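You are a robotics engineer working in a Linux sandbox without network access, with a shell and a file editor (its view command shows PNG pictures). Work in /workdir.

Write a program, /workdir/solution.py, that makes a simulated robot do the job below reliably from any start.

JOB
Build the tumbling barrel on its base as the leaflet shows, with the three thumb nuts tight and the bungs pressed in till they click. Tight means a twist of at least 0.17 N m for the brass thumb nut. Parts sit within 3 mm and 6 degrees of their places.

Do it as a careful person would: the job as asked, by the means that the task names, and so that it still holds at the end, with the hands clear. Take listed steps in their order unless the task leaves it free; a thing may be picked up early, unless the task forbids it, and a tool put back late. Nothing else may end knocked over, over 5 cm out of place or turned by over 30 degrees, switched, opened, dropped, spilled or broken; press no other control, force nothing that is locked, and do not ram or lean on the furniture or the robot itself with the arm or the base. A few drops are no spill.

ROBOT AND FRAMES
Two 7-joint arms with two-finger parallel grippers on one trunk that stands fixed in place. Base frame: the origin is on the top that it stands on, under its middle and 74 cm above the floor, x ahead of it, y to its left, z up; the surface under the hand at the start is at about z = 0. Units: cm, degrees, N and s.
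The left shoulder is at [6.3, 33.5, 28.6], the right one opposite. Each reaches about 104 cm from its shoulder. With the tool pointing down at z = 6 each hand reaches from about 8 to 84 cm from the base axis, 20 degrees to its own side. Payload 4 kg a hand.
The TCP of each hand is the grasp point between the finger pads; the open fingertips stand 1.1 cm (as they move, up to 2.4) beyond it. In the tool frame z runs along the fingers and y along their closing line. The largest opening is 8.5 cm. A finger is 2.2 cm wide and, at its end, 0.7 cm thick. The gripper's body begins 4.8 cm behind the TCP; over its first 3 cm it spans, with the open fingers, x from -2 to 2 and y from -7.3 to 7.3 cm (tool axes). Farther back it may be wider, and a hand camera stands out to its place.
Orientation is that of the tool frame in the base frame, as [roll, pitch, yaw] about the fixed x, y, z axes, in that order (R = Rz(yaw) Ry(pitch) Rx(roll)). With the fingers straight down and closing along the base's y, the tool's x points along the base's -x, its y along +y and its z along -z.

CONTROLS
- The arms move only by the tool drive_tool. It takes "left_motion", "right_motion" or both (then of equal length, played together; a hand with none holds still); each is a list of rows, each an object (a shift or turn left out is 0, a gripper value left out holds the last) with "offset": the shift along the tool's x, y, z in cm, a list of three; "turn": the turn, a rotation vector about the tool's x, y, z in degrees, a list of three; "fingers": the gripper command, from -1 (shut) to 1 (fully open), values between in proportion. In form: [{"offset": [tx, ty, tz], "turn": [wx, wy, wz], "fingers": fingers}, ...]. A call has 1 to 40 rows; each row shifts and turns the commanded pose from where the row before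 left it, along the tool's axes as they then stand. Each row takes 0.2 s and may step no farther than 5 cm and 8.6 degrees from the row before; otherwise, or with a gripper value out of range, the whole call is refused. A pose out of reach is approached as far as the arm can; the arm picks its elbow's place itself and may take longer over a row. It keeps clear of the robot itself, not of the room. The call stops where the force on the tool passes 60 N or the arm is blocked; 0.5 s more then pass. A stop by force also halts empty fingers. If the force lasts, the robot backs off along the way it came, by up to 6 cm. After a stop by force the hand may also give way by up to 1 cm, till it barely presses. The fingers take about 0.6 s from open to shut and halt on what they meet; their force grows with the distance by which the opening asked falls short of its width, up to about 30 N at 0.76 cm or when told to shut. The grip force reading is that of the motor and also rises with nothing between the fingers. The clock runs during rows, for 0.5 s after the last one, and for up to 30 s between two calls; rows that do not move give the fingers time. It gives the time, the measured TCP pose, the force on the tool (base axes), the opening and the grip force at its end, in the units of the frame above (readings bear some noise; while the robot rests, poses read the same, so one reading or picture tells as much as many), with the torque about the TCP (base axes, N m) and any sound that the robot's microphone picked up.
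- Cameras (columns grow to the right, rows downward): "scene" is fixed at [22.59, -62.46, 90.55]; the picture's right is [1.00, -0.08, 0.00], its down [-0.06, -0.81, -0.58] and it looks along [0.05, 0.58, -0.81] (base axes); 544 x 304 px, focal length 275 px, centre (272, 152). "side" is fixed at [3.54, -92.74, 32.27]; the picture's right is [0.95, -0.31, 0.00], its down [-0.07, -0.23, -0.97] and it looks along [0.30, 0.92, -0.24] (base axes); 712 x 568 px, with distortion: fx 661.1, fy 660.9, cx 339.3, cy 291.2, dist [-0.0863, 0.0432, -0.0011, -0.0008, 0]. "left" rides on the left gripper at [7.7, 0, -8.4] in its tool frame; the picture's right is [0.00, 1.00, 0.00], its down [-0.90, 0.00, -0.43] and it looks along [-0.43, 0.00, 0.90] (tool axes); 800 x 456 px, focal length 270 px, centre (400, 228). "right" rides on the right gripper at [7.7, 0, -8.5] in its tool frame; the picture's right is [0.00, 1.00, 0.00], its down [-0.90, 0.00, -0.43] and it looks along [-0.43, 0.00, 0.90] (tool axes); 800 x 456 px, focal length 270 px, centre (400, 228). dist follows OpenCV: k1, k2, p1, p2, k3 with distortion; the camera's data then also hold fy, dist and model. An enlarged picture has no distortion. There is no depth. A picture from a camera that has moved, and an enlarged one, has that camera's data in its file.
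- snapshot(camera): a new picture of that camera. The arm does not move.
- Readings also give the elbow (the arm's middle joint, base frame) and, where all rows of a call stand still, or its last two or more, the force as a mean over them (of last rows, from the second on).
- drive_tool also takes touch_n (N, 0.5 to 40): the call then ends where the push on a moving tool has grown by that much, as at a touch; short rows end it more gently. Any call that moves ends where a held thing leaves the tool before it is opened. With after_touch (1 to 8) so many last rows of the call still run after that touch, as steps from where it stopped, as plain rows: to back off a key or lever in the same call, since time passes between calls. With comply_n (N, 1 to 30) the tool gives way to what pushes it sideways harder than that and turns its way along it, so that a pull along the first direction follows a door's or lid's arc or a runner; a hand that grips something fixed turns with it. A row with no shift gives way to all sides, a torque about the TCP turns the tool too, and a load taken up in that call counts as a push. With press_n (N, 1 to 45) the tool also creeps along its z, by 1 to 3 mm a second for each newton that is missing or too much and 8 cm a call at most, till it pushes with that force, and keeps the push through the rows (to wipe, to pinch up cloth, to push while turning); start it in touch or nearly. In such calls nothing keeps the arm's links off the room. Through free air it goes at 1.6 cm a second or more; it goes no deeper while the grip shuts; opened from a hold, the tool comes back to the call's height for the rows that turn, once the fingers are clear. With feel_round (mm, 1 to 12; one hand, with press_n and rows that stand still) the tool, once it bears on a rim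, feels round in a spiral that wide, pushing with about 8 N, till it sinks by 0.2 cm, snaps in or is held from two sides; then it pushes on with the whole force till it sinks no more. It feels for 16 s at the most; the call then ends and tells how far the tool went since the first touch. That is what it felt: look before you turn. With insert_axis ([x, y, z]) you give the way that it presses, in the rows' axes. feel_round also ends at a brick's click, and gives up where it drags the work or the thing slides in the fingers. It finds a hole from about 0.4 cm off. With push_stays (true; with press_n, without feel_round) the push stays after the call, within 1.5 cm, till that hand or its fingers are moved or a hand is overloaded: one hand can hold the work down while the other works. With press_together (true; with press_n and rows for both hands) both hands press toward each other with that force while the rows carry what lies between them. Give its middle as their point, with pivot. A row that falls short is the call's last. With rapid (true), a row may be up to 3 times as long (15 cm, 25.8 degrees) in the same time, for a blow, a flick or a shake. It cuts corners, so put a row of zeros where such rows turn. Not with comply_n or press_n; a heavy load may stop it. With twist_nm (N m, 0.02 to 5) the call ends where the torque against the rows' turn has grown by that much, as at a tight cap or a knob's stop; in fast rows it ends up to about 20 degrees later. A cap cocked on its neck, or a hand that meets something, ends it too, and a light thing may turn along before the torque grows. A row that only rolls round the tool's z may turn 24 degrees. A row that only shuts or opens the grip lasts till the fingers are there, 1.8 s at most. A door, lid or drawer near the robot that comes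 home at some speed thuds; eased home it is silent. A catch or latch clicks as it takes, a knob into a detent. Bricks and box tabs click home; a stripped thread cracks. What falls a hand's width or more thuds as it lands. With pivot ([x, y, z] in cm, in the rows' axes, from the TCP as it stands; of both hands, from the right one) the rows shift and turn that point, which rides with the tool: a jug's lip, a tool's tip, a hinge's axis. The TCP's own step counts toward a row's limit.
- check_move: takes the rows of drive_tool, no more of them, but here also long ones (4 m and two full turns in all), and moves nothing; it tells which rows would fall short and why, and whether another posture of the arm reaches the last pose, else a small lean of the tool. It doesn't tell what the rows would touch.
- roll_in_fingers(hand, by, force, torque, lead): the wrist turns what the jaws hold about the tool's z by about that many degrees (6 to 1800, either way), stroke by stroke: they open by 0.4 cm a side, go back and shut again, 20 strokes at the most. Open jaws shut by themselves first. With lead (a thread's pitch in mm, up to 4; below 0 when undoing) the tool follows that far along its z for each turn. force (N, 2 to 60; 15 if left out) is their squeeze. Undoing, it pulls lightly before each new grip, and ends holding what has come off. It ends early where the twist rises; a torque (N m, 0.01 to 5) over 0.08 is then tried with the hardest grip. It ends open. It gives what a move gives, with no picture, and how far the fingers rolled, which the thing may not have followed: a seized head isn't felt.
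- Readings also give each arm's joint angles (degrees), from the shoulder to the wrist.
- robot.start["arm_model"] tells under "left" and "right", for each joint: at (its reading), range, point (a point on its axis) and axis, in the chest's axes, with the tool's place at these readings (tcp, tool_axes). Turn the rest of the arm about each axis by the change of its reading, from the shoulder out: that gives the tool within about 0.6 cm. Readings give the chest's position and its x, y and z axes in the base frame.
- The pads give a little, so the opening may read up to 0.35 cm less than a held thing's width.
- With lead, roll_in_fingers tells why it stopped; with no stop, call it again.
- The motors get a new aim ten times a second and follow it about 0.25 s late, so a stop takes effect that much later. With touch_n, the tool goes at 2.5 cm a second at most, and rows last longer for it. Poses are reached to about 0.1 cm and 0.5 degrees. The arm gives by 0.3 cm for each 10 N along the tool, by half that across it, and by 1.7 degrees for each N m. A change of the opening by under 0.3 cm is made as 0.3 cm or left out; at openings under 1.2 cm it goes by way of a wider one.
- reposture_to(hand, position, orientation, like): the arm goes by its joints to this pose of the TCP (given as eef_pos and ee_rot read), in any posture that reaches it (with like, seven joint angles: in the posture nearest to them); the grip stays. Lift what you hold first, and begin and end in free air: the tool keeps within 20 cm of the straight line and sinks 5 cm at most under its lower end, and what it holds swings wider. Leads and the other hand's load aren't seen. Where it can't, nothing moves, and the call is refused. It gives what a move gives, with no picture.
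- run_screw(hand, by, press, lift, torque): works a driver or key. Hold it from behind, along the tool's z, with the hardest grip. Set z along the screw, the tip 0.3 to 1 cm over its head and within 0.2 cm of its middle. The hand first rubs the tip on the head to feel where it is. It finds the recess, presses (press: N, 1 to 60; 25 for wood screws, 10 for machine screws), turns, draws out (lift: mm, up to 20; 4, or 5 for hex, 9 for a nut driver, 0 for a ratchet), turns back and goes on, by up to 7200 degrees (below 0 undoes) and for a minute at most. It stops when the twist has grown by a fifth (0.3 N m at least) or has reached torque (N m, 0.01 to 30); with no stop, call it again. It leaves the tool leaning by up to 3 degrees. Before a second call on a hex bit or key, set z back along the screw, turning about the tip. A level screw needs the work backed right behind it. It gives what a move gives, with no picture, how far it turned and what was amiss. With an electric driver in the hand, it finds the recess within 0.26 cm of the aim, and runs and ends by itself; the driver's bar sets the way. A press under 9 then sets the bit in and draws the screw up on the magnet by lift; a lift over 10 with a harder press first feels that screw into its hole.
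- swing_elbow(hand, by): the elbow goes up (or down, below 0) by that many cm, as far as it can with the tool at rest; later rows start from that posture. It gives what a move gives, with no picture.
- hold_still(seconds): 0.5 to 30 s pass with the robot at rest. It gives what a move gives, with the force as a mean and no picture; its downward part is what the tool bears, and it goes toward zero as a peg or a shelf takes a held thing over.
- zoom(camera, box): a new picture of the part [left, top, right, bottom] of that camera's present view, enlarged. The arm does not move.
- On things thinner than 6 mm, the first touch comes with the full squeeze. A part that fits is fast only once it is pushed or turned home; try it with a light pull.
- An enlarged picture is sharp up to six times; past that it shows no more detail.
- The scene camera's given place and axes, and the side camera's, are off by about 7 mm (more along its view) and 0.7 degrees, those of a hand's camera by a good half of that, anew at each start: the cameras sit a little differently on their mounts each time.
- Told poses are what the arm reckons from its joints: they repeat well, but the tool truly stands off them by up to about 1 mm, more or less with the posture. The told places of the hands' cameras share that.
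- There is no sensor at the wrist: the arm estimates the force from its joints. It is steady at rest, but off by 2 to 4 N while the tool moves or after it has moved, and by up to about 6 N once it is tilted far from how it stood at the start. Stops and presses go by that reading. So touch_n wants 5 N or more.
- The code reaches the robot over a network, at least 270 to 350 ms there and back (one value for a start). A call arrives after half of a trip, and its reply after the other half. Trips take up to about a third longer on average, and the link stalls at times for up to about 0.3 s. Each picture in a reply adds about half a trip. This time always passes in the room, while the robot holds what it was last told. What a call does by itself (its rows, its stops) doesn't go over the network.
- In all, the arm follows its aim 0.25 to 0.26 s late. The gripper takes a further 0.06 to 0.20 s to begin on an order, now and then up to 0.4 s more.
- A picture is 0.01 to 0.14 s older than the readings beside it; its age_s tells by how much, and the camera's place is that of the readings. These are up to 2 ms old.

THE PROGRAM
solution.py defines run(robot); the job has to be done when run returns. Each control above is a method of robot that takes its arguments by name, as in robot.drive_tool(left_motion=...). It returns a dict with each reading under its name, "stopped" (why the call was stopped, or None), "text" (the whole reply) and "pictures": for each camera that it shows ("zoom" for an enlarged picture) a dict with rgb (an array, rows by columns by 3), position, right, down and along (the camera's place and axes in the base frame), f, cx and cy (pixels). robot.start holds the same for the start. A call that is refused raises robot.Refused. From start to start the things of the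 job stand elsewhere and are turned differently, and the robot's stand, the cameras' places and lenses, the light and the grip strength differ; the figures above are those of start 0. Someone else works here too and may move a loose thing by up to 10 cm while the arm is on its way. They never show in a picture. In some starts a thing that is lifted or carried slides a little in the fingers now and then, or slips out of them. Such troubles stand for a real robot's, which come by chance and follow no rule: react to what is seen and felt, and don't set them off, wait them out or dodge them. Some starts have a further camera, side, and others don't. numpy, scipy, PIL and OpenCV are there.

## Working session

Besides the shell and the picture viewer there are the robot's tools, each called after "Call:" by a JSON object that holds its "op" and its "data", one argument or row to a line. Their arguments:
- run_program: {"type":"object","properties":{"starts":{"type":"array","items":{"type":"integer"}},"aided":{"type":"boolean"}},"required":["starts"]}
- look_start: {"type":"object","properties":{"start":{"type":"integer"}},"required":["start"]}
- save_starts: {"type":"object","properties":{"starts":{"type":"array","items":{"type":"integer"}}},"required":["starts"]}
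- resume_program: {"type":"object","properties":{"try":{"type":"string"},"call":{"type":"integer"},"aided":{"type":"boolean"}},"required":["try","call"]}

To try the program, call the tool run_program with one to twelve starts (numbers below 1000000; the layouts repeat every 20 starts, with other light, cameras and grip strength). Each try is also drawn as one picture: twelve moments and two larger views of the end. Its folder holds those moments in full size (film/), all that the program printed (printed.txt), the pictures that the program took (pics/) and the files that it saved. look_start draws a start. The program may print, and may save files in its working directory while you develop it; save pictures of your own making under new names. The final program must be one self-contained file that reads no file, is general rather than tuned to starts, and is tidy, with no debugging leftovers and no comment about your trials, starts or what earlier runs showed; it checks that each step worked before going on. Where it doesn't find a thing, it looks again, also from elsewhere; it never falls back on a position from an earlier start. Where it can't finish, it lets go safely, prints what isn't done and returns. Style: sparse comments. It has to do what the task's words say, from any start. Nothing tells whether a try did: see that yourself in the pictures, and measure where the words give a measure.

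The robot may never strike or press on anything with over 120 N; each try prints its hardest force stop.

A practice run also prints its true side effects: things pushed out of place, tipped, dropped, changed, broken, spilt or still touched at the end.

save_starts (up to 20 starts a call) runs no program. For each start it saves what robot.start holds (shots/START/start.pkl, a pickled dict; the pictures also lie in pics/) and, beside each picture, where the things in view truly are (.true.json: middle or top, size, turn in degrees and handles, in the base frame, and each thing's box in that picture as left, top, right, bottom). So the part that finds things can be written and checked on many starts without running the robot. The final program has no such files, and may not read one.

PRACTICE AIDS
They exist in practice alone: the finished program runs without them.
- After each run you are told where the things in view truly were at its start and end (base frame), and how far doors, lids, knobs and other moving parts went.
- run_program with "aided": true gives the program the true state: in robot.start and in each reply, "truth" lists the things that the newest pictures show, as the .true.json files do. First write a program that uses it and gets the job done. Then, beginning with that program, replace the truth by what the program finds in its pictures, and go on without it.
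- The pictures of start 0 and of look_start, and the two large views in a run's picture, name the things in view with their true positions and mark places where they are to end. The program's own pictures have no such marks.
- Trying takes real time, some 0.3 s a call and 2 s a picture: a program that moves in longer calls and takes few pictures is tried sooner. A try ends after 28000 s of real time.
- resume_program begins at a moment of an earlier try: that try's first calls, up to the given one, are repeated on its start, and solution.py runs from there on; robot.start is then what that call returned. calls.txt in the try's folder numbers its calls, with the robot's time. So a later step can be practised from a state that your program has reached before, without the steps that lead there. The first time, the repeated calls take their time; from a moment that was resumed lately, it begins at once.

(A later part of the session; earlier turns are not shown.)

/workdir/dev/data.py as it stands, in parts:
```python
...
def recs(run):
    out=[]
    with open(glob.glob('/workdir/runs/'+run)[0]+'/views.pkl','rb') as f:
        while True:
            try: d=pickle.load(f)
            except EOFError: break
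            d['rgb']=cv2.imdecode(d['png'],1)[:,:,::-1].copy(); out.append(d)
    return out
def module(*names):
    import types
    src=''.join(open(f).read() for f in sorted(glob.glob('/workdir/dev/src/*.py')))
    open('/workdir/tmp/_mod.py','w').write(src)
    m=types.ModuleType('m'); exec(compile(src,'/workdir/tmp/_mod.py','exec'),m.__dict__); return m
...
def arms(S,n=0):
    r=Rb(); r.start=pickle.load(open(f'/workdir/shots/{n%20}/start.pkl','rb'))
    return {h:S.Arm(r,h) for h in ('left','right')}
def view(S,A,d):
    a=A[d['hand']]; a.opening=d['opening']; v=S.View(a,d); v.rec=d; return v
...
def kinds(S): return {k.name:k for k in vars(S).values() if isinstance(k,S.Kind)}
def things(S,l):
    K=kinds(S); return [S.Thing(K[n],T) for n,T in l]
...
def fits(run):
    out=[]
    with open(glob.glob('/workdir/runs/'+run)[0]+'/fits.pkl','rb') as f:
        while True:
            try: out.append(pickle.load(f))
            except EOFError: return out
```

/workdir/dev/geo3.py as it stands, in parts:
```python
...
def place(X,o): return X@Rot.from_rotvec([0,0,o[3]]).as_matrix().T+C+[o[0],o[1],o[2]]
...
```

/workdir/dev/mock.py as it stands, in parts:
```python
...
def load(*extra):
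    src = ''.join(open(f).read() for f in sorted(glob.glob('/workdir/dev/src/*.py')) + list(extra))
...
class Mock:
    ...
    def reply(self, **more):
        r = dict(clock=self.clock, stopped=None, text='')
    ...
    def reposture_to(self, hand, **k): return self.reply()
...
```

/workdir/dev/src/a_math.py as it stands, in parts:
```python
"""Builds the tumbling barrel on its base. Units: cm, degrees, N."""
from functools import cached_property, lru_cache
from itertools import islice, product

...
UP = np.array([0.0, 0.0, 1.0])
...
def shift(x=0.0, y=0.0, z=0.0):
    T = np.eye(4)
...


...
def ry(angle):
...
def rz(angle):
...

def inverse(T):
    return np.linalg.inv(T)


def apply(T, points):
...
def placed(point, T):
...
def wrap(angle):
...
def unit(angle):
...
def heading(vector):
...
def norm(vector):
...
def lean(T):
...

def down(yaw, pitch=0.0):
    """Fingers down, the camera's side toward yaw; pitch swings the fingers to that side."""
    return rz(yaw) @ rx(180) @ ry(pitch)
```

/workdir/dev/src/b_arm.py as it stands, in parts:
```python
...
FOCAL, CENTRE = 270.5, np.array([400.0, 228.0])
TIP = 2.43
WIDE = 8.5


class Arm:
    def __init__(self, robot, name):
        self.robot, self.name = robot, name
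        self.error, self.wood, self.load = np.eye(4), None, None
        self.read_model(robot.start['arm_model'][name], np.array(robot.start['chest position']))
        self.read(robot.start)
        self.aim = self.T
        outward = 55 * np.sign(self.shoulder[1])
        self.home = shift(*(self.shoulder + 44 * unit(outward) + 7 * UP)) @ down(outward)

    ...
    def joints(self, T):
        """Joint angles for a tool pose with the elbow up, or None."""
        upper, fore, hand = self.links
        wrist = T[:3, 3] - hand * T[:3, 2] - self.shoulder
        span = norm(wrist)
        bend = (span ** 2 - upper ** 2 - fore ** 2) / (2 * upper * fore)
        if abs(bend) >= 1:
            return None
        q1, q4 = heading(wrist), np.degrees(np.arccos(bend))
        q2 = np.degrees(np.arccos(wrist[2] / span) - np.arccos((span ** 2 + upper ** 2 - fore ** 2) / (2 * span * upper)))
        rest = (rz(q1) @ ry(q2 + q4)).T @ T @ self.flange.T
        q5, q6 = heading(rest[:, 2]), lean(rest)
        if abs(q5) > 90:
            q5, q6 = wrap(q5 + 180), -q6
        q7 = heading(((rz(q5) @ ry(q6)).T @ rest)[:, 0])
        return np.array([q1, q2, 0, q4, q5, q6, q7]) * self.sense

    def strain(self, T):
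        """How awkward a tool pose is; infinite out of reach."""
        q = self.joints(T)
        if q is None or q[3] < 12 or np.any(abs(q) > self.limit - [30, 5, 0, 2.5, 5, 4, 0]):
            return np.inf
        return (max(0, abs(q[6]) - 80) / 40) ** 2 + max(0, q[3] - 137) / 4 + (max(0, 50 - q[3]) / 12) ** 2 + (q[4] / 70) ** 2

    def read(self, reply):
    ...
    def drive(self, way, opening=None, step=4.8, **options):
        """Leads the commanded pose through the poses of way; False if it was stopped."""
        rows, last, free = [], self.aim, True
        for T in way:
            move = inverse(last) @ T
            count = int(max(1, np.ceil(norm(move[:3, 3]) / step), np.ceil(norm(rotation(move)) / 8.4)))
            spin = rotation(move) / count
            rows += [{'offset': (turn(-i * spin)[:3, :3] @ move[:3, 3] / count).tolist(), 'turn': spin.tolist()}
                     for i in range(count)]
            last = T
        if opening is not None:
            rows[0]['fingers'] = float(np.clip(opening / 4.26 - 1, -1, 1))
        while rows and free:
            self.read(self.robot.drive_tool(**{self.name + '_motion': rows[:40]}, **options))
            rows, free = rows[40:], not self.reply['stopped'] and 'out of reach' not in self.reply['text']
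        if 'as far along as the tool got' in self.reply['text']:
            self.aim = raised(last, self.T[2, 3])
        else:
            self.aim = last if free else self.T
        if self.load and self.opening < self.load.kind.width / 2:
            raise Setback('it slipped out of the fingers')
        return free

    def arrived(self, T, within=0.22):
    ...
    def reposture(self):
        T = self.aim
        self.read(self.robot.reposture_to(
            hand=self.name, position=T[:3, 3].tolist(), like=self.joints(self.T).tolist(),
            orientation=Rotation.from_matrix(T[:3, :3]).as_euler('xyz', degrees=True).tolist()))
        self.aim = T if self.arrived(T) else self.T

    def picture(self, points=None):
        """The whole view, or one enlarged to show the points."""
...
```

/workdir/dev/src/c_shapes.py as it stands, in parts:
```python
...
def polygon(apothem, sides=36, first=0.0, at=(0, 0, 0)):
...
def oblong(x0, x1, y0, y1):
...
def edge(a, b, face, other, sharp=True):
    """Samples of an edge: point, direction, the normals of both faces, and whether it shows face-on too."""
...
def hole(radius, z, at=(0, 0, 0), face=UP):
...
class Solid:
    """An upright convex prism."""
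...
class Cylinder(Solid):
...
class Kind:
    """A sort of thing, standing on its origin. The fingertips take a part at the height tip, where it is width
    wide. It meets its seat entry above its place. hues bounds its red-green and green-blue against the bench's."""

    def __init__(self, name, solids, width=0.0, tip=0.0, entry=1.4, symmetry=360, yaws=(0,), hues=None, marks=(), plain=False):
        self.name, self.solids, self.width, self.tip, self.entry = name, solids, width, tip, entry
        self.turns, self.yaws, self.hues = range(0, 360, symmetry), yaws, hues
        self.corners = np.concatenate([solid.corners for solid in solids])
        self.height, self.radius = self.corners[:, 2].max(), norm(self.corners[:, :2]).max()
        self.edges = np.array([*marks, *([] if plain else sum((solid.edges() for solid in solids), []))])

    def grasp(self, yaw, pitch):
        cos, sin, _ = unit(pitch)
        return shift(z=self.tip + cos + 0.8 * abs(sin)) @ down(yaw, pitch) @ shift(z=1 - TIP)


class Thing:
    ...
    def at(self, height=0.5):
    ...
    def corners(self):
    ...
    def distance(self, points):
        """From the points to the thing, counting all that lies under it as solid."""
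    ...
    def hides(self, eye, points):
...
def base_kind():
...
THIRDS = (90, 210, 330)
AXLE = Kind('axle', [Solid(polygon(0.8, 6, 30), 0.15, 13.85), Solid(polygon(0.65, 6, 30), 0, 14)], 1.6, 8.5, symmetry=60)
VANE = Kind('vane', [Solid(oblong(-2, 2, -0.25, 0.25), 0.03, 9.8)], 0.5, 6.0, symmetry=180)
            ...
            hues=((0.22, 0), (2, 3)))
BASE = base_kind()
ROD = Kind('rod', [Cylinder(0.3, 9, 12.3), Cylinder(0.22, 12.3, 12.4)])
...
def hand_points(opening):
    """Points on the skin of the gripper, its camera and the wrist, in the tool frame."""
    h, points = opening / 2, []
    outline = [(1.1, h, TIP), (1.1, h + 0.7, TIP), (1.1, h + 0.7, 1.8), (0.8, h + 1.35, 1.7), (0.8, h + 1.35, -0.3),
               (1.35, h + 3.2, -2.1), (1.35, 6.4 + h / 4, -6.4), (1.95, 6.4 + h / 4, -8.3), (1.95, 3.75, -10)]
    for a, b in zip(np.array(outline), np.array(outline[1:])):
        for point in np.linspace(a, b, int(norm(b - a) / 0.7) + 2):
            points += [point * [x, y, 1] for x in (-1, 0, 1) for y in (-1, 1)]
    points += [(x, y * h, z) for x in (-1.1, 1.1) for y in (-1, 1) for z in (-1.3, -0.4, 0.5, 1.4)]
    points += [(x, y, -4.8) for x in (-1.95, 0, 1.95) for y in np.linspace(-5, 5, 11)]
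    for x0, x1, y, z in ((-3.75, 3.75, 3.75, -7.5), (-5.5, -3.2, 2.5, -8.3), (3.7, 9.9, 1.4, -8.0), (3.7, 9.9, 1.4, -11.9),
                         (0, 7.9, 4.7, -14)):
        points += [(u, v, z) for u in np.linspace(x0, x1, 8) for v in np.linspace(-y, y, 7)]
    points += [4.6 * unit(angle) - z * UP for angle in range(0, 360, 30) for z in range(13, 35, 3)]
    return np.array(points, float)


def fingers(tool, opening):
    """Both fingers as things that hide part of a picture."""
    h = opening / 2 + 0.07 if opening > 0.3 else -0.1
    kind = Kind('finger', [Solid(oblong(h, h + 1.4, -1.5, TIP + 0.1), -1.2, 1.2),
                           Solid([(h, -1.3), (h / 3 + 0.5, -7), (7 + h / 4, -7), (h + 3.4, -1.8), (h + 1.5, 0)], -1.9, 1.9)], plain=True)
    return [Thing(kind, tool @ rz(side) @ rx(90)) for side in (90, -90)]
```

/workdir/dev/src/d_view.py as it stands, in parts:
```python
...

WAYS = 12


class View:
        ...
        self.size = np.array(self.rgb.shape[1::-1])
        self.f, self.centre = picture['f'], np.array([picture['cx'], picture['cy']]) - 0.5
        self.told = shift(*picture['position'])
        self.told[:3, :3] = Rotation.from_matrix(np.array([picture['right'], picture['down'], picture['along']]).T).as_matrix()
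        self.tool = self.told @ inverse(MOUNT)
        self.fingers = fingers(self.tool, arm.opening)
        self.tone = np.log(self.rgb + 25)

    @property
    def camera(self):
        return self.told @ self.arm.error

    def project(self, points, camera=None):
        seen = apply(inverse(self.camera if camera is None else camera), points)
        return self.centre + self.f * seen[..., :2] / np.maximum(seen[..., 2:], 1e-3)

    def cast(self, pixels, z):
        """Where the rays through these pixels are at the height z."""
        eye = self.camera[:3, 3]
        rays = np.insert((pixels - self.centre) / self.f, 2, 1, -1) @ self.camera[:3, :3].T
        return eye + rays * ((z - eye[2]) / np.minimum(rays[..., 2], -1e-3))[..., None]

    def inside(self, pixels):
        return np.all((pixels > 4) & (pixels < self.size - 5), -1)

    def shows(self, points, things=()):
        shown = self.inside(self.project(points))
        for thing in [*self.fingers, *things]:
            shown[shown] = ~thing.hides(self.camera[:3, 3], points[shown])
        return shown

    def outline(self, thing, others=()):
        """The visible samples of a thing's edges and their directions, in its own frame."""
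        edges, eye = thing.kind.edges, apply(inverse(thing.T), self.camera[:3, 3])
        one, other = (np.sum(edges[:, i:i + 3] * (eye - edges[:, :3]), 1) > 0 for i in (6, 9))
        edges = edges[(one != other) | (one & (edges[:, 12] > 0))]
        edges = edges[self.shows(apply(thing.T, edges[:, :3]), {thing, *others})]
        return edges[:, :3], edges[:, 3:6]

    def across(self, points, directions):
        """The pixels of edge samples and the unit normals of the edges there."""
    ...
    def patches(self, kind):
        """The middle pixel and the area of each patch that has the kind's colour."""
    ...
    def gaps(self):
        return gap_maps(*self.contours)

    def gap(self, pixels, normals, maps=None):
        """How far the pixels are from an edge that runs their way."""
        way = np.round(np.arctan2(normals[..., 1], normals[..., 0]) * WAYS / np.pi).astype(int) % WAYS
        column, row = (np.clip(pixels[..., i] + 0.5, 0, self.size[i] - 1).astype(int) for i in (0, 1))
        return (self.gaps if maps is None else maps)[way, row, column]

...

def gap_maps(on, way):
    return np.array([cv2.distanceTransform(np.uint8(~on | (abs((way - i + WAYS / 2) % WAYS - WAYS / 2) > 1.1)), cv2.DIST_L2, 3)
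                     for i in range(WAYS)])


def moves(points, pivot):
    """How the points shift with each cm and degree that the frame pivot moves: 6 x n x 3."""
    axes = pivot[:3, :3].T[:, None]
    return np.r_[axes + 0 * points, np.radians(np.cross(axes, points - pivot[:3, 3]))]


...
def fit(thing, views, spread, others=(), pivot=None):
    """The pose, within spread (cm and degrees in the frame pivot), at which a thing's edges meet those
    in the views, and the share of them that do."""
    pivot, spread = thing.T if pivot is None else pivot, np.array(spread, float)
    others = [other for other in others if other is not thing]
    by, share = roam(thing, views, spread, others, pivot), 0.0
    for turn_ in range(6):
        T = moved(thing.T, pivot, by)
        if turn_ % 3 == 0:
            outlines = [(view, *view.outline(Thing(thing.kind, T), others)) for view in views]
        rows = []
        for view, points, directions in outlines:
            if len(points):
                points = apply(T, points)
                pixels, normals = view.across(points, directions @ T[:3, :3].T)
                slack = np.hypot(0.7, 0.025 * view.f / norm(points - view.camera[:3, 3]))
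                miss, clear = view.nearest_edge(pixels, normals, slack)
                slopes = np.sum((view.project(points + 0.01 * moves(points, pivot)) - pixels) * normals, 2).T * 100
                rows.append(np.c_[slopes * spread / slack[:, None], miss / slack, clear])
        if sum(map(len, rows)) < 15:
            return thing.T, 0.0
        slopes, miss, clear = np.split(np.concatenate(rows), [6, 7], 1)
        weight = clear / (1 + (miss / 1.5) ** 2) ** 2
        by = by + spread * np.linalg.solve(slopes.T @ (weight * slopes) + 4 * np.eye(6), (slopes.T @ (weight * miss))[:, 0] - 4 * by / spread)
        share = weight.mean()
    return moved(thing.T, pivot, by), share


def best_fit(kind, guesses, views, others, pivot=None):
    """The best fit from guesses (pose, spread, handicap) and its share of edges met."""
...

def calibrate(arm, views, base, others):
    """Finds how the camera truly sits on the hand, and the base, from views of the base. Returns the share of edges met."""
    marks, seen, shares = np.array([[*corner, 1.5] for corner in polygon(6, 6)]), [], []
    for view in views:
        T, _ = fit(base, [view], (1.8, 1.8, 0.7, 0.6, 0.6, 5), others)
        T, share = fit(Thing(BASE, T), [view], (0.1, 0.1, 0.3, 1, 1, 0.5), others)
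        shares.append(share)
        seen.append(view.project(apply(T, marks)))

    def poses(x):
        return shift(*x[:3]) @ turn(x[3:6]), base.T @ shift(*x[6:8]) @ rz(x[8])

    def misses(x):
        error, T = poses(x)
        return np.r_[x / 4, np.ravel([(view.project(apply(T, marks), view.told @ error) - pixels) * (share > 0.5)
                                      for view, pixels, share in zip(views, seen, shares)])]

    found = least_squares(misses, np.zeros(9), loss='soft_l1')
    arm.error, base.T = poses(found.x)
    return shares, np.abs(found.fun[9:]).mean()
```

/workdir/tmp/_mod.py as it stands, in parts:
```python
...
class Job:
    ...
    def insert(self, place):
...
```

View /workdir/tmp/a.png

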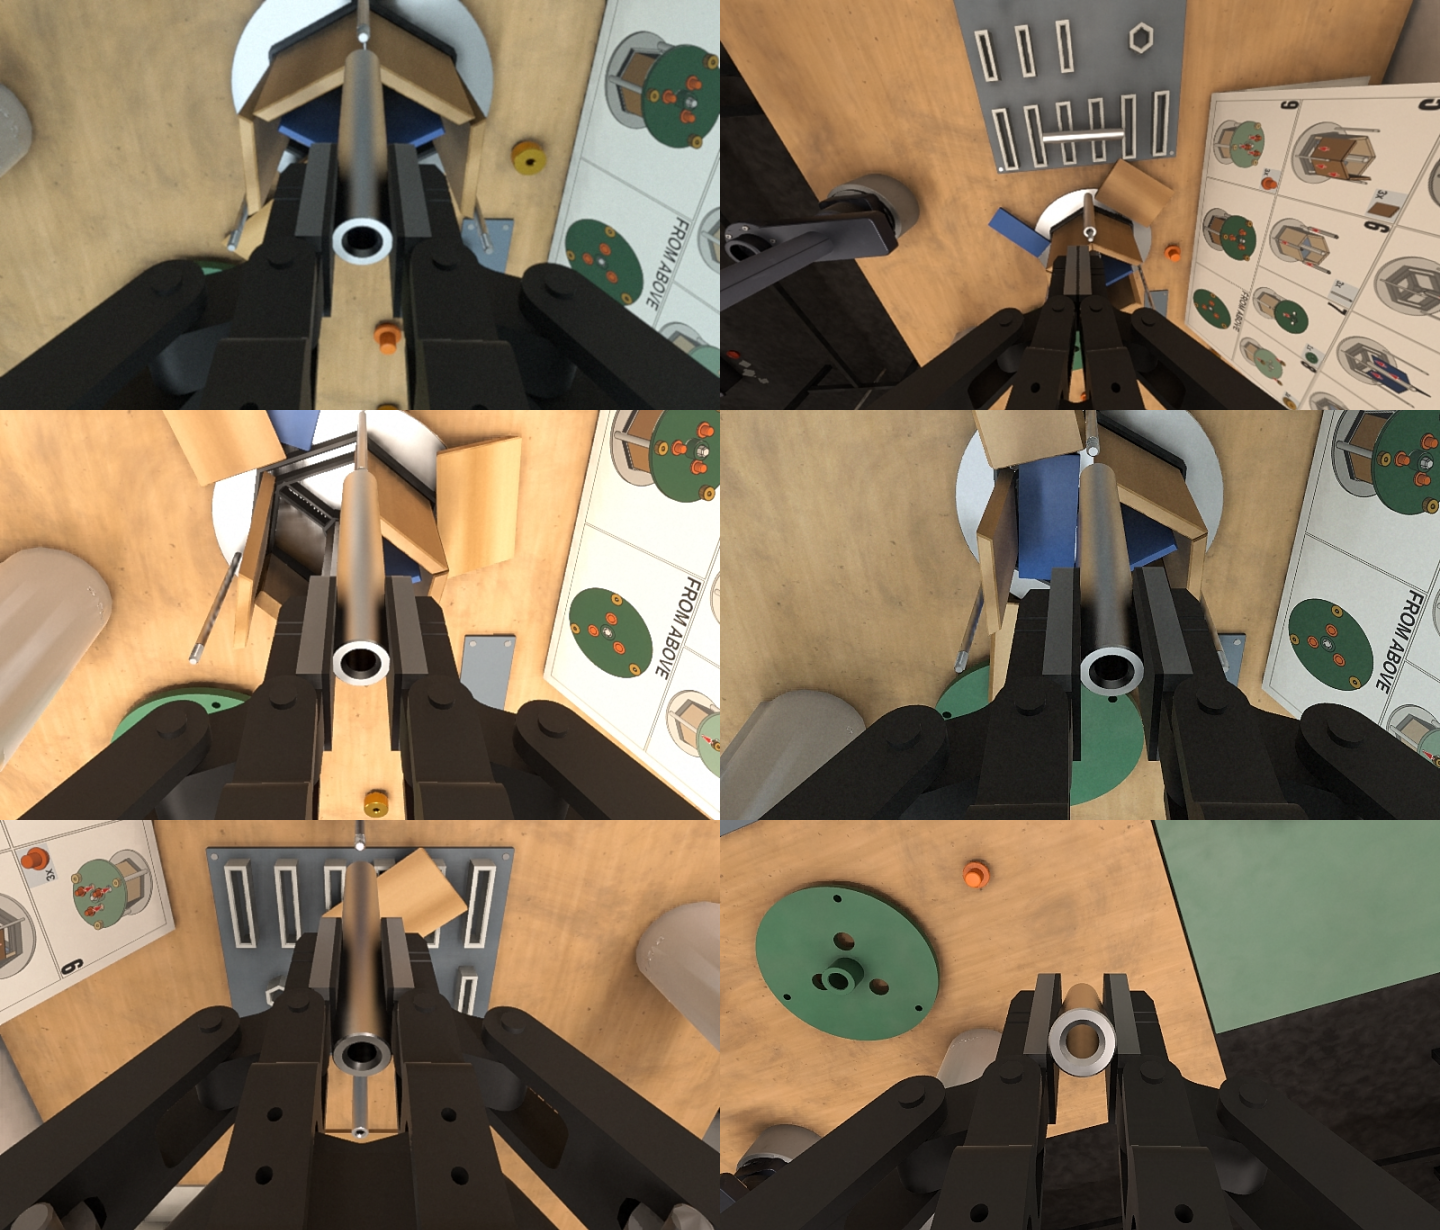

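```bash
cd /workdir && mkdir -p bak/src1 && cp dev/src/*.py bak/src1/ && python3 - <<'E'
import re
def sub(f, a, b, n=1):
    s=open(f).read(); assert s.count(a)>=1, (f,a); open(f,'w').write(s.replace(a,b) if n==0 else s.replace(a,b,n))
A,B,C,D='dev/src/a_math.py','dev/src/b_arm.py','dev/src/c_shapes.py','dev/src/d_view.py'
sub(A,'from itertools import islice, product','from itertools import combinations, dropwhile, islice, product')
sub(A,'''def down(yaw, pitch=0.0):''','''def along(axis):
    """A turn that takes z to the axis and leaves y level."""
    return rz(heading(axis)) @ ry(np.degrees(np.arccos(np.clip(axis[2] / norm(axis), -1, 1))))


def down(yaw, pitch=0.0):''')
sub(B,'''TIP = 2.43
WIDE = 8.5
''','''TIP = 2.43
WIDE = 8.5


def tip(opening):
    """How far the fingertips stand beyond the TCP."""
    return min(TIP, (5.68 ** 2 - (opening / 2 - 0.55) ** 2) ** 0.5 - 3.2)
''')
sub(B,'''        q5, q6 = heading(rest[:, 2]), lean(rest)
        if abs(q5) > 90:
            q5, q6 = wrap(q5 + 180), -q6
''','''        q5, q6 = heading(rest[:, 2]), lean(rest)
''')
sub(B,'''        if q is None or q[3] < 12 or np.any(abs(q) > self.limit - [30, 5, 0, 2.5, 5, 4, 0]):
            return np.inf
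        return (max(0, abs(q[6]) - 80) / 40) ** 2 + max(0, q[3] - 137) / 4 + (max(0, 50 - q[3]) / 12) ** 2 + (q[4] / 70) ** 2''',
'''        if q is None or min(q[3], abs(q[5])) < 12 or np.any(abs(q) > self.limit - [30, 5, 0, 2.5, 65, 4, 0]):
            return np.inf
        return ((max(0, abs(q[6]) - 80) / 40) ** 2 + max(0, q[3] - 137) / 4 + (max(0, 50 - q[3]) / 12) ** 2
                + (q[4] / 70) ** 2 + max(0, 25 - abs(q[5])) / 6)''')
sub(B,'''        if self.load and self.opening < self.load.kind.width / 2:''','''        if self.load and ('left the tool' in self.reply['text'] or self.opening < 0.25):
            self.dropped, self.load = Thing(self.load.kind, self.T @ self.load.T), None''')
sub(B,'''self.error, self.wood, self.load = np.eye(4), None, None''','''self.error, self.wood, self.load, self.dropped = np.eye(4), None, None, None''')
sub(B,'''        T = self.aim
        self.read(self.robot.reposture_to(
            hand=self.name, position=T[:3, 3].tolist(), like=self.joints(self.T).tolist(),
            orientation=Rotation.from_matrix(T[:3, :3]).as_euler('xyz', degrees=True).tolist()))
        self.aim = T if self.arrived(T) else self.T
''','''        T = self.aim
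        with suppress(self.robot.Refused):
            self.read(self.robot.reposture_to(
                hand=self.name, position=T[:3, 3].tolist(), like=self.joints(self.T).tolist(),
                orientation=Rotation.from_matrix(T[:3, :3]).as_euler('xyz', degrees=True).tolist()))
        self.aim = T if self.arrived(T) else self.T
''')
sub(A,'from functools','from contextlib import suppress\nfrom functools')
sub(C,'''    """A sort of thing, standing on its origin. The fingertips take a part at the height tip, where it is width
    wide. It meets its seat entry above its place. hues bounds its red-green and green-blue against the bench's."""

    def __init__(self, name, solids, width=0.0, tip=0.0, entry=1.4, symmetry=360, yaws=(0,), hues=None, marks=(), plain=False):
        self.name, self.solids, self.width, self.tip, self.entry = name, solids, width, tip, entry
        self.turns, self.yaws, self.hues = range(0, 360, symmetry), yaws, hues
''','''    """A sort of thing, standing on its origin.

    To mount a part, the fingertips take it at the height level, where it is width wide. It meets its seat entry above
    its place. holds are the yaws and widths at which a fallen one can be pinched, and stations the heights.
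    hues bounds its red-green and green-blue against the bench's."""

    def __init__(self, name, solids, width=0.0, level=0.0, entry=1.4, symmetry=360, yaws=(0,), holds=None, stations=None,
                 hues=None, marks=(), plain=False):
        self.name, self.solids, self.width, self.level, self.entry = name, solids, width, level, entry
        self.turns, self.yaws, self.hues, self.holds = range(0, 360, symmetry), yaws, hues, holds or {0: width}
''')
sub(C,'''        self.edges = np.array([*marks,''','''        self.stations = stations or np.linspace(1.3, self.height - 1.3, 5)
        self.edges = np.array([*marks,''')
sub(C,'return shift(z=self.tip + cos + 0.8 * abs(sin)) @ down(yaw, pitch) @ shift(z=1 - TIP)','return shift(z=self.level + cos + 0.8 * abs(sin)) @ down(yaw, pitch) @ shift(z=1 - tip(self.width))')
s=open(C).read()
i=s.index("AXLE = Kind("); j=s.index("BASE = base_kind()")
s=s[:i]+'''AXLE = Kind('axle', [Solid(polygon(0.8, 6, 30), 0.15, 13.85), Solid(polygon(0.65, 6, 30), 0, 14)], 1.6, 8.5, symmetry=60,
            holds={0: 1.6, 30: 1.72})
VANE = Kind('vane', [Solid(oblong(-2, 2, -0.25, 0.25), 0.03, 9.8)], 0.5, 6.0, symmetry=180, holds={0: 0.5, 90: 4.0})
STAVE = Kind('stave', [Solid([(-2.94, -0.4), (2.94, -0.4), (3.4, 0.4), (-3.4, 0.4)], 0, 10)], 0.8, 8.5, yaws=(0, 180),
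             holds={0: 0.8, 90: 6.7, 180: 0.8, 270: 6.7})
TUBE = Kind('tube', [Cylinder(0.7, 0.03, 10)], 1.4, 5.2, 11.6, 15)
PLATE = Kind('plate', [Solid(polygon(6.45, 6), 0, 0.8), Cylinder(9.7, 0.8, 1.6), Cylinder(1.7, 1.6, 3.8)],
             3.4, 1.75, 4.8, 120, range(90, 210, 15), dict.fromkeys(range(0, 120, 30), 3.4), [3.0], ((-2, -0.3), (-0.33, 0.3)),
             sum((hole(0.45, 1.6, 8.5 * unit(angle)) + hole(1.05, 1.6, 3.6 * unit(angle)) for angle in THIRDS), []))
NUT = Kind('nut', [Cylinder(0.7, 0, 0.45), Cylinder(1.25, 0.45, 1.5)], 2.5, 0.5, 0.8, 15, stations=[0.95, 1.35],
           hues=((-0.25, 0.3), (0.2, 3)), marks=hole(0.4, 1.5) + hole(0.4, 0, face=-UP))
BUNG = Kind('bung', [Cylinder(0.88, 0, 0.2), Cylinder(1.05, 0.2, 0.7), Cylinder(1.34, 0.7, 0.97), Cylinder(0.78, 0.97, 2.36)],
            1.6, 1.18, 0.7, 15, holds={0: 2.7}, stations=[0.9, 1.35], hues=((0.22, 0), (2, 3)))
'''+s[j:]
s=s.replace('''    """Points on the skin of the gripper, its camera and the wrist, in the tool frame."""
    h, points = opening / 2, []
    outline = [(1.1, h, TIP), (1.1, h + 0.7, TIP), (1.1, h + 0.7, 1.8), (0.8, h + 1.35, 1.7), (0.8, h + 1.35, -0.3),
               (1.35, h + 3.2, -2.1), (1.35, 6.4 + h / 4, -6.4), (1.95, 6.4 + h / 4, -8.3), (1.95, 3.75, -10)]
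''','''    """Points on the skin of the gripper, its camera and the wrist, in the tool frame; the fingers may yet close a little."""
    h, end, points = opening / 2, tip(max(opening - 1.2, 0)), []
    outline = [(0.75, h, end), (0.75, h + 0.7, end), (1.1, h + 0.7, end - 0.4), (0.8, h + 1.35, end - 0.7), (0.8, h + 1.35, end - 2.7),
               (1.35, h + 3.2, end - 4.5), (1.35, 6.4 + h / 4, -6.4), (1.95, 6.4 + h / 4, -8.3), (1.95, 3.75, -10)]
''').replace("points += [(x, y * h, z) for x in (-1.1, 1.1) for y in (-1, 1) for z in (-1.3, -0.4, 0.5, 1.4)]","points += [(x, y * h, end - z) for x in (-1.1, 1.1) for y in (-1, 1) for z in (0.4, 1.2, 2, 2.8, 3.7)]")
s=s.replace("Solid(oblong(h, h + 1.4, -1.5, TIP + 0.1), -1.2, 1.2)","Solid(oblong(h, h + 1.4, -2.5, tip(opening) + 0.1), -1.2, 1.2)")
open(C,'w').write(s)
E
grep -n "\.tip\b" dev/src/*.py dev/mock.py; python3 - <<'E'
import sys; sys.path.insert(0,'/workdir/dev')
from data import *
S=module(); A=arms(S,0); print(A['right'].limit, A['right'].sense, A['left'].sense, A['right'].links,[round(S.tip(o),2) for o in (0,1.6,2.5,4,6.8,8.5)])
# bung/nut fits with the new model on the run's close views
R={d['call']:d for d in recs('021_start55')}; F=fits('021_start55'); K=kinds(S); A=arms(S,55)
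for f in F:
    if f['kind'] in('bung','nut') and f['tag'] in('examine',) :
        vs=[view(S,A,R[c]) for c in f['calls']]
        for v,e in zip(vs,f['errors']): v.arm.error=e
        T,sh=S.fit(S.Thing(K[f['kind']],f['T0']),vs,f['spread'],things(S,f['others']),f['pivot'])
        print(f['calls'],f['kind'],'old %.2f'%f['share'],f['T'][:3,3],'%.1f'%S.lean(f['T']),'new %.2f'%sh,T[:3,3],'%.1f'%S.lean(T))
E
```

```text
dev/src/e_job.py:401:        arm.drive([shift(z=kind.height - kind.tip) @ arm.aim], step=3)
[175. 126. 175. 145. 175. 117. 175.] [ 1.  1. -1.  1. -1.  1. -1.] [-1.  1.  1.  1.  1.  1.  1.] [42.08 31.45 30.95] [2.43, 2.43, 2.43, 2.29, 1.71, 1.11]
[329, 331] nut old 0.52 [ 47.84 -27.05   0.01] 0.0 new 0.51 [ 47.84 -27.06   0.02] 0.0
[329, 331] nut old 0.74 [ 47.84 -27.06   0.39] 0.0 new 0.73 [ 47.84 -27.06   0.39] 0.0
[329, 331] nut old 0.79 [ 47.81 -27.06   0.37] 1.7 new 0.79 [ 47.81 -27.06   0.37] 1.8
[360, 362, 364] nut old 0.70 [ 35.45 -46.75  -0.05] 0.0 new 0.70 [ 35.45 -46.75  -0.05] 0.0
[360, 362, 364] nut old 0.35 [ 35.61 -46.64   0.39] 0.0 new 0.35 [ 35.6  -46.63   0.39] 0.0
[360, 362, 364] nut old 0.70 [ 35.45 -46.76  -0.08] 0.8 new 0.70 [ 35.45 -46.74  -0.08] 0.6
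[390, 392] nut old 0.67 [ 27.17 -49.24  -0.04] 0.0 new 0.67 [ 27.17 -49.24  -0.04] 0.0
[390, 392] nut old 0.45 [ 27.14 -49.45   0.39] 0.0 new 0.46 [ 27.14 -49.44   0.39] 0.0
[390, 392] nut old 0.74 [ 27.21 -49.29  -0.08] 3.1 new 0.74 [ 27.21 -49.29  -0.08] 2.9
[407, 409] nut old 0.68 [ 32.6  -52.09  -0.04] 0.0 new 0.68 [ 32.6  -52.09  -0.04] 0.0
[407, 409] nut old 0.44 [ 32.78 -51.97   0.39] 0.0 new 0.44 [ 32.78 -51.97   0.39] 0.0
[407, 409] nut old 0.74 [ 32.63 -52.12  -0.11] 2.8 new 0.73 [ 32.63 -52.12  -0.1 ] 2.8
[435, 437] bung old 0.59 [ 57.51 -40.11  -0.02] 0.0 new 0.62 [ 57.5  -40.11  -0.03] 0.1
[435, 437] bung old 0.36 [ 57.5  -40.1    0.39] 0.0 new 0.38 [ 57.5  -40.1    0.38] 0.0
[435, 437] bung old 0.68 [ 57.53 -40.03  -0.13] 2.1 new 0.72 [ 57.53 -40.05  -0.13] 1.2
```

```bash
cd /workdir && python3 - <<'E'
def sub(f, a, b):
    s=open(f).read(); assert s.count(a)==1, (f,a); open(f,'w').write(s.replace(a,b))
C,D='dev/src/c_shapes.py','dev/src/d_view.py'
sub(D,'''    def cast(self, pixels, z):
        """Where the rays through these pixels are at the height z."""
        eye = self.camera[:3, 3]
        rays = np.insert((pixels - self.centre) / self.f, 2, 1, -1) @ self.camera[:3, :3].T
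        return eye + rays * ((z - eye[2]) / np.minimum(rays[..., 2], -1e-3))[..., None]
''','''    @property
    def eye(self):
        return self.camera[:3, 3]

    def rays(self, pixels):
        rays = np.insert((pixels - self.centre) / self.f, 2, 1, -1) @ self.camera[:3, :3].T
        return rays / norm(rays)[..., None]

    def cast(self, pixel, z):
        """Where the ray through a pixel is at the height z."""
        ray = self.rays(pixel)
        return self.eye + ray * (z - self.eye[2]) / min(ray[2], -1e-3)
''')
s=open(D).read().replace('view.camera[:3, 3]','view.eye').replace('thing.hides(self.camera[:3, 3]','thing.hides(self.eye').replace('apply(inverse(thing.T), self.camera[:3, 3])','apply(inverse(thing.T), self.eye)')
s=s.replace('''        return gap_maps(*self.contours)

    def gap(self, pixels, normals, maps=None):''','''        on, way = self.contours
        return np.array([cv2.distanceTransform(np.uint8(~on | (abs((way - i + WAYS / 2) % WAYS - WAYS / 2) > 1.1)), cv2.DIST_L2, 3)
                         for i in range(WAYS)])

    @cached_property
    def strokes(self):
        """The rays through both ends of each straight edge."""
        found = [cv2.HoughLinesP(np.uint8(gaps == 0), 1, np.radians(0.5), 20, minLineLength=30, maxLineGap=5) for gaps in self.gaps]
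        return self.rays(np.concatenate([lines.reshape(-1, 2, 2) for lines in found if lines is not None]))

    def gap(self, pixels, normals):''').replace('return (self.gaps if maps is None else maps)[way, row, column]','return self.gaps[way, row, column]')
i=s.index('def gap_maps'); j=s.index('def moves(')
s=s[:i]+s[j:]
s=s.replace('''def calibrate(arm, views''','''def crossing(kind, views, near):
    """Where the rays through the kind's patches meet that pass closest to a point; None without two of them."""
    rows = []
    for view in views:
        offs = [np.eye(3) - np.outer(ray, ray) for ray in (view.rays(pixel) for pixel, _ in view.patches(kind))]
        off = min(offs, key=lambda off: norm(off @ (near - view.eye)), default=None)
        if offs and norm(off @ (near - view.eye)) < kind.radius + 2:
            rows.append(np.c_[off, off @ view.eye])
    if len(rows) > 1:
        return np.linalg.lstsq(*np.hsplit(np.concatenate(rows), [3]), rcond=None)[0][:, 0]


def edges_met(views, points, directions, slack):
    """For edge samples in space, how well the views bear each out, and how many views it falls into."""
    met, shown = 0, 0
    for view in views:
        pixels, normals = view.across(points, directions)
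        inside = view.inside(pixels)
        met = met + inside * np.exp(-(view.gap(pixels, normals) * norm(points - view.eye) / view.f / slack) ** 2)
        shown = shown + inside
    return met, shown


def stray_lines(views, things, length):
    """The ends of straight edges in space that the views agree on and that belong to no known thing."""
    lines = []
    for one, other in combinations(views, 2):
        planes = np.cross(*other.strokes.transpose(1, 0, 2))
        ends = one.eye + (planes @ (other.eye - one.eye) / (one.strokes @ planes.T + 1e-12))[..., None] * one.strokes[:, :, None]
        ends = ends.transpose(0, 2, 1, 3)
        sights = ends.mean(2) - other.eye
        between = np.sum(np.cross(other.strokes[:, 0], sights) * np.cross(sights, other.strokes[:, 1]), 2) > 0
        spans, heights = norm(ends[:, :, 1] - ends[:, :, 0]), ends[..., 2]
        lines.append(ends[between & (spans > 2.5) & (spans < 1.1 * length) & (heights.min(2) > 0.15) & (heights.max(2) < 17)])
    lines = np.concatenate(lines)
    points, spans = np.linspace(lines[:, 0], lines[:, 1], 9), lines[:, 1] - lines[:, 0]
    met, shown = edges_met(views, points, spans + 0 * points, 0.15)
    score = (met.sum(0) - 15) / np.maximum(shown.sum(0), 27) * norm(spans) ** 0.5
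    found = []
    for i in np.argsort(-score)[:600]:
        if (all(norm(points[4, i] - line.mean(0)) > 0.5 for line in found)
                and not any(thing.distance(points[4:5, i]) < 0.2 and thing.distance(points[1:2, i]) < 0.2 for thing in things)):
            found.append(lines[i])
    return found[:40]


def agreement(kind, poses, views, slack):
    """For many poses of a convex kind, the share of its edges that the views bear out."""
    edges, met, shown = kind.edges[::2], 0, 0
    for view in views:
        eyes = np.einsum('mji,mj->mi', poses[:, :3, :3], view.eye - poses[:, :3, 3])
        one, other = (eyes @ edges[:, i:i + 3].T > np.sum(edges[:, i:i + 3] * edges[:, :3], 1) for i in (6, 9))
        pose, sample = np.nonzero((one != other) | (one & (edges[:, 12] > 0)))
        points, directions = (np.einsum('kij,kj->ki', poses[pose, :3, :3], edges[sample, i:i + 3]) for i in (0, 3))
        here, inside = edges_met([view], points + poses[pose, :3, 3], directions, slack)
        met, shown = met + np.bincount(pose, here, len(poses)), shown + np.bincount(pose, inside, len(poses))
    return met / (shown + 20)


def pick_out(kind, views, things):
    """The likeliest pose of a long part that lies anyhow among known things, and its share of edges met."""
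    random, outline, guesses = np.random.default_rng(0), kind.solids[0].outline, []
    for a, b in stray_lines(views, things, kind.height):
        play = abs(kind.height - norm(b - a)) / 2
        poses = placed((a + b) / 2, along(b - a)) @ many(np.zeros((300, 3)), random.uniform(0, 360, (300, 1)) * UP)
        poses = poses @ many(np.c_[-random.choice(outline, 300), random.uniform(-play, play, 300)], np.zeros((300, 3)))
        for slack in (0.5, 0.35, 0.2):
            score = agreement(kind, poses @ shift(z=-kind.height / 2), views, slack)
            best = poses[np.argsort(-score)[:10]]
            poses = np.r_[best, np.repeat(best, 12, 0) @ many(*random.normal(0, slack, (2, 120, 3)) * [[[0.5, 0.5, 1]], [[4, 4, 15]]])]
        part = Thing(kind, best[0] @ shift(z=-kind.height / 2))
        core = apply(part.T, np.linspace(0.2, 0.8, 7)[:, None] * kind.height * UP)
        if part.corners()[:, 2].min() > -0.5 and all(thing.distance(core) > 0 for thing in things):
            guesses.append((score.max(), part.T))
    guesses = [(T, SNUG, 0) for _, T in sorted(guesses, key=lambda guess: -guess[0])[:6]]
    return best_fit(kind, guesses, views, things) if guesses else (None, 0.0)


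def calibrate(arm, views''')
s=s.replace('''WAYS = 12
''','''WAYS = 12
SNUG = (0.4, 0.4, 0.4, 3, 3, 6)
''')
s=s.replace('''    pivot, spread = thing.T if pivot is None else pivot, np.array(spread, float)''','''    pivot, spread = placed(thing.at(), thing.T) if pivot is None else pivot, np.array(spread, float)''')
open(D,'w').write(s)
sub('dev/src/a_math.py','''def inverse(T):''','''def many(shifts, turns):
    poses = np.tile(np.eye(4), (len(shifts), 1, 1))
    poses[:, :3, 3], poses[:, :3, :3] = shifts, Rotation.from_rotvec(np.radians(turns)).as_matrix()
    return poses


def inverse(T):''')
E
grep -n 'fit(' dev/src/*.py | cut -c1-170
```

```text
dev/src/d_view.py:150:def fit(thing, views, spread, others=(), pivot=None):
dev/src/d_view.py:178:def best_fit(kind, guesses, views, others, pivot=None):
dev/src/d_view.py:180:    fits = [(*fit(Thing(kind, T), views, spread, others, pivot), handicap) for T, spread, handicap in guesses]
dev/src/d_view.py:281:    return best_fit(kind, guesses, views, things) if guesses else (None, 0.0)
dev/src/d_view.py:288:        T, _ = fit(base, [view], (1.8, 1.8, 0.7, 0.6, 0.6, 5), others)
dev/src/d_view.py:289:        T, share = fit(Thing(BASE, T), [view], (0.1, 0.1, 0.3, 1, 1, 0.5), others)
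dev/src/e_job.py:99:        self.leaflet.T, _ = best_fit(LEAFLET, [(shift(y=y) @ self.leaflet.T, (2, 3, 0.05, 0.2, 0.5, 5), 0) for y in (-4, 0, 4)], views, [], foot)
dev/src/e_job.py:129:                T, share = fit(stocked, views, (2, 2, 0.05, 0.1, 0.1, 4), pivot=stocked.T @ shift(y=7))
dev/src/e_job.py:190:                T, share = best_fit(kind, self.guesses(kind, np.mean(points, 0)), views, self.things)
dev/src/e_job.py:227:            T, share = fit(part, [view], STILL, self.things, placed(part.T[:3, 3], np.eye(4)))
dev/src/e_job.py:312:        T, share = best_fit(load.kind, guesses, [view], self.things, pivot)
dev/src/e_job.py:320:        T, share = best_fit(anchor.kind, guesses, [view], [*(thing for thing in self.things if thing is not anchor), *others])
dev/src/e_job.py:339:            T, share = fit(rod, [view], (0.15, 0.15, 0.01, 0.01, 0.01, 0.1), held + self.built[1:])
dev/src/e_job.py:407:        part.T, share = best_fit(kind, [(goal, (0.15, 0.15, 0.05, tilt / 4, tilt / 4, 0.7), 0),
```

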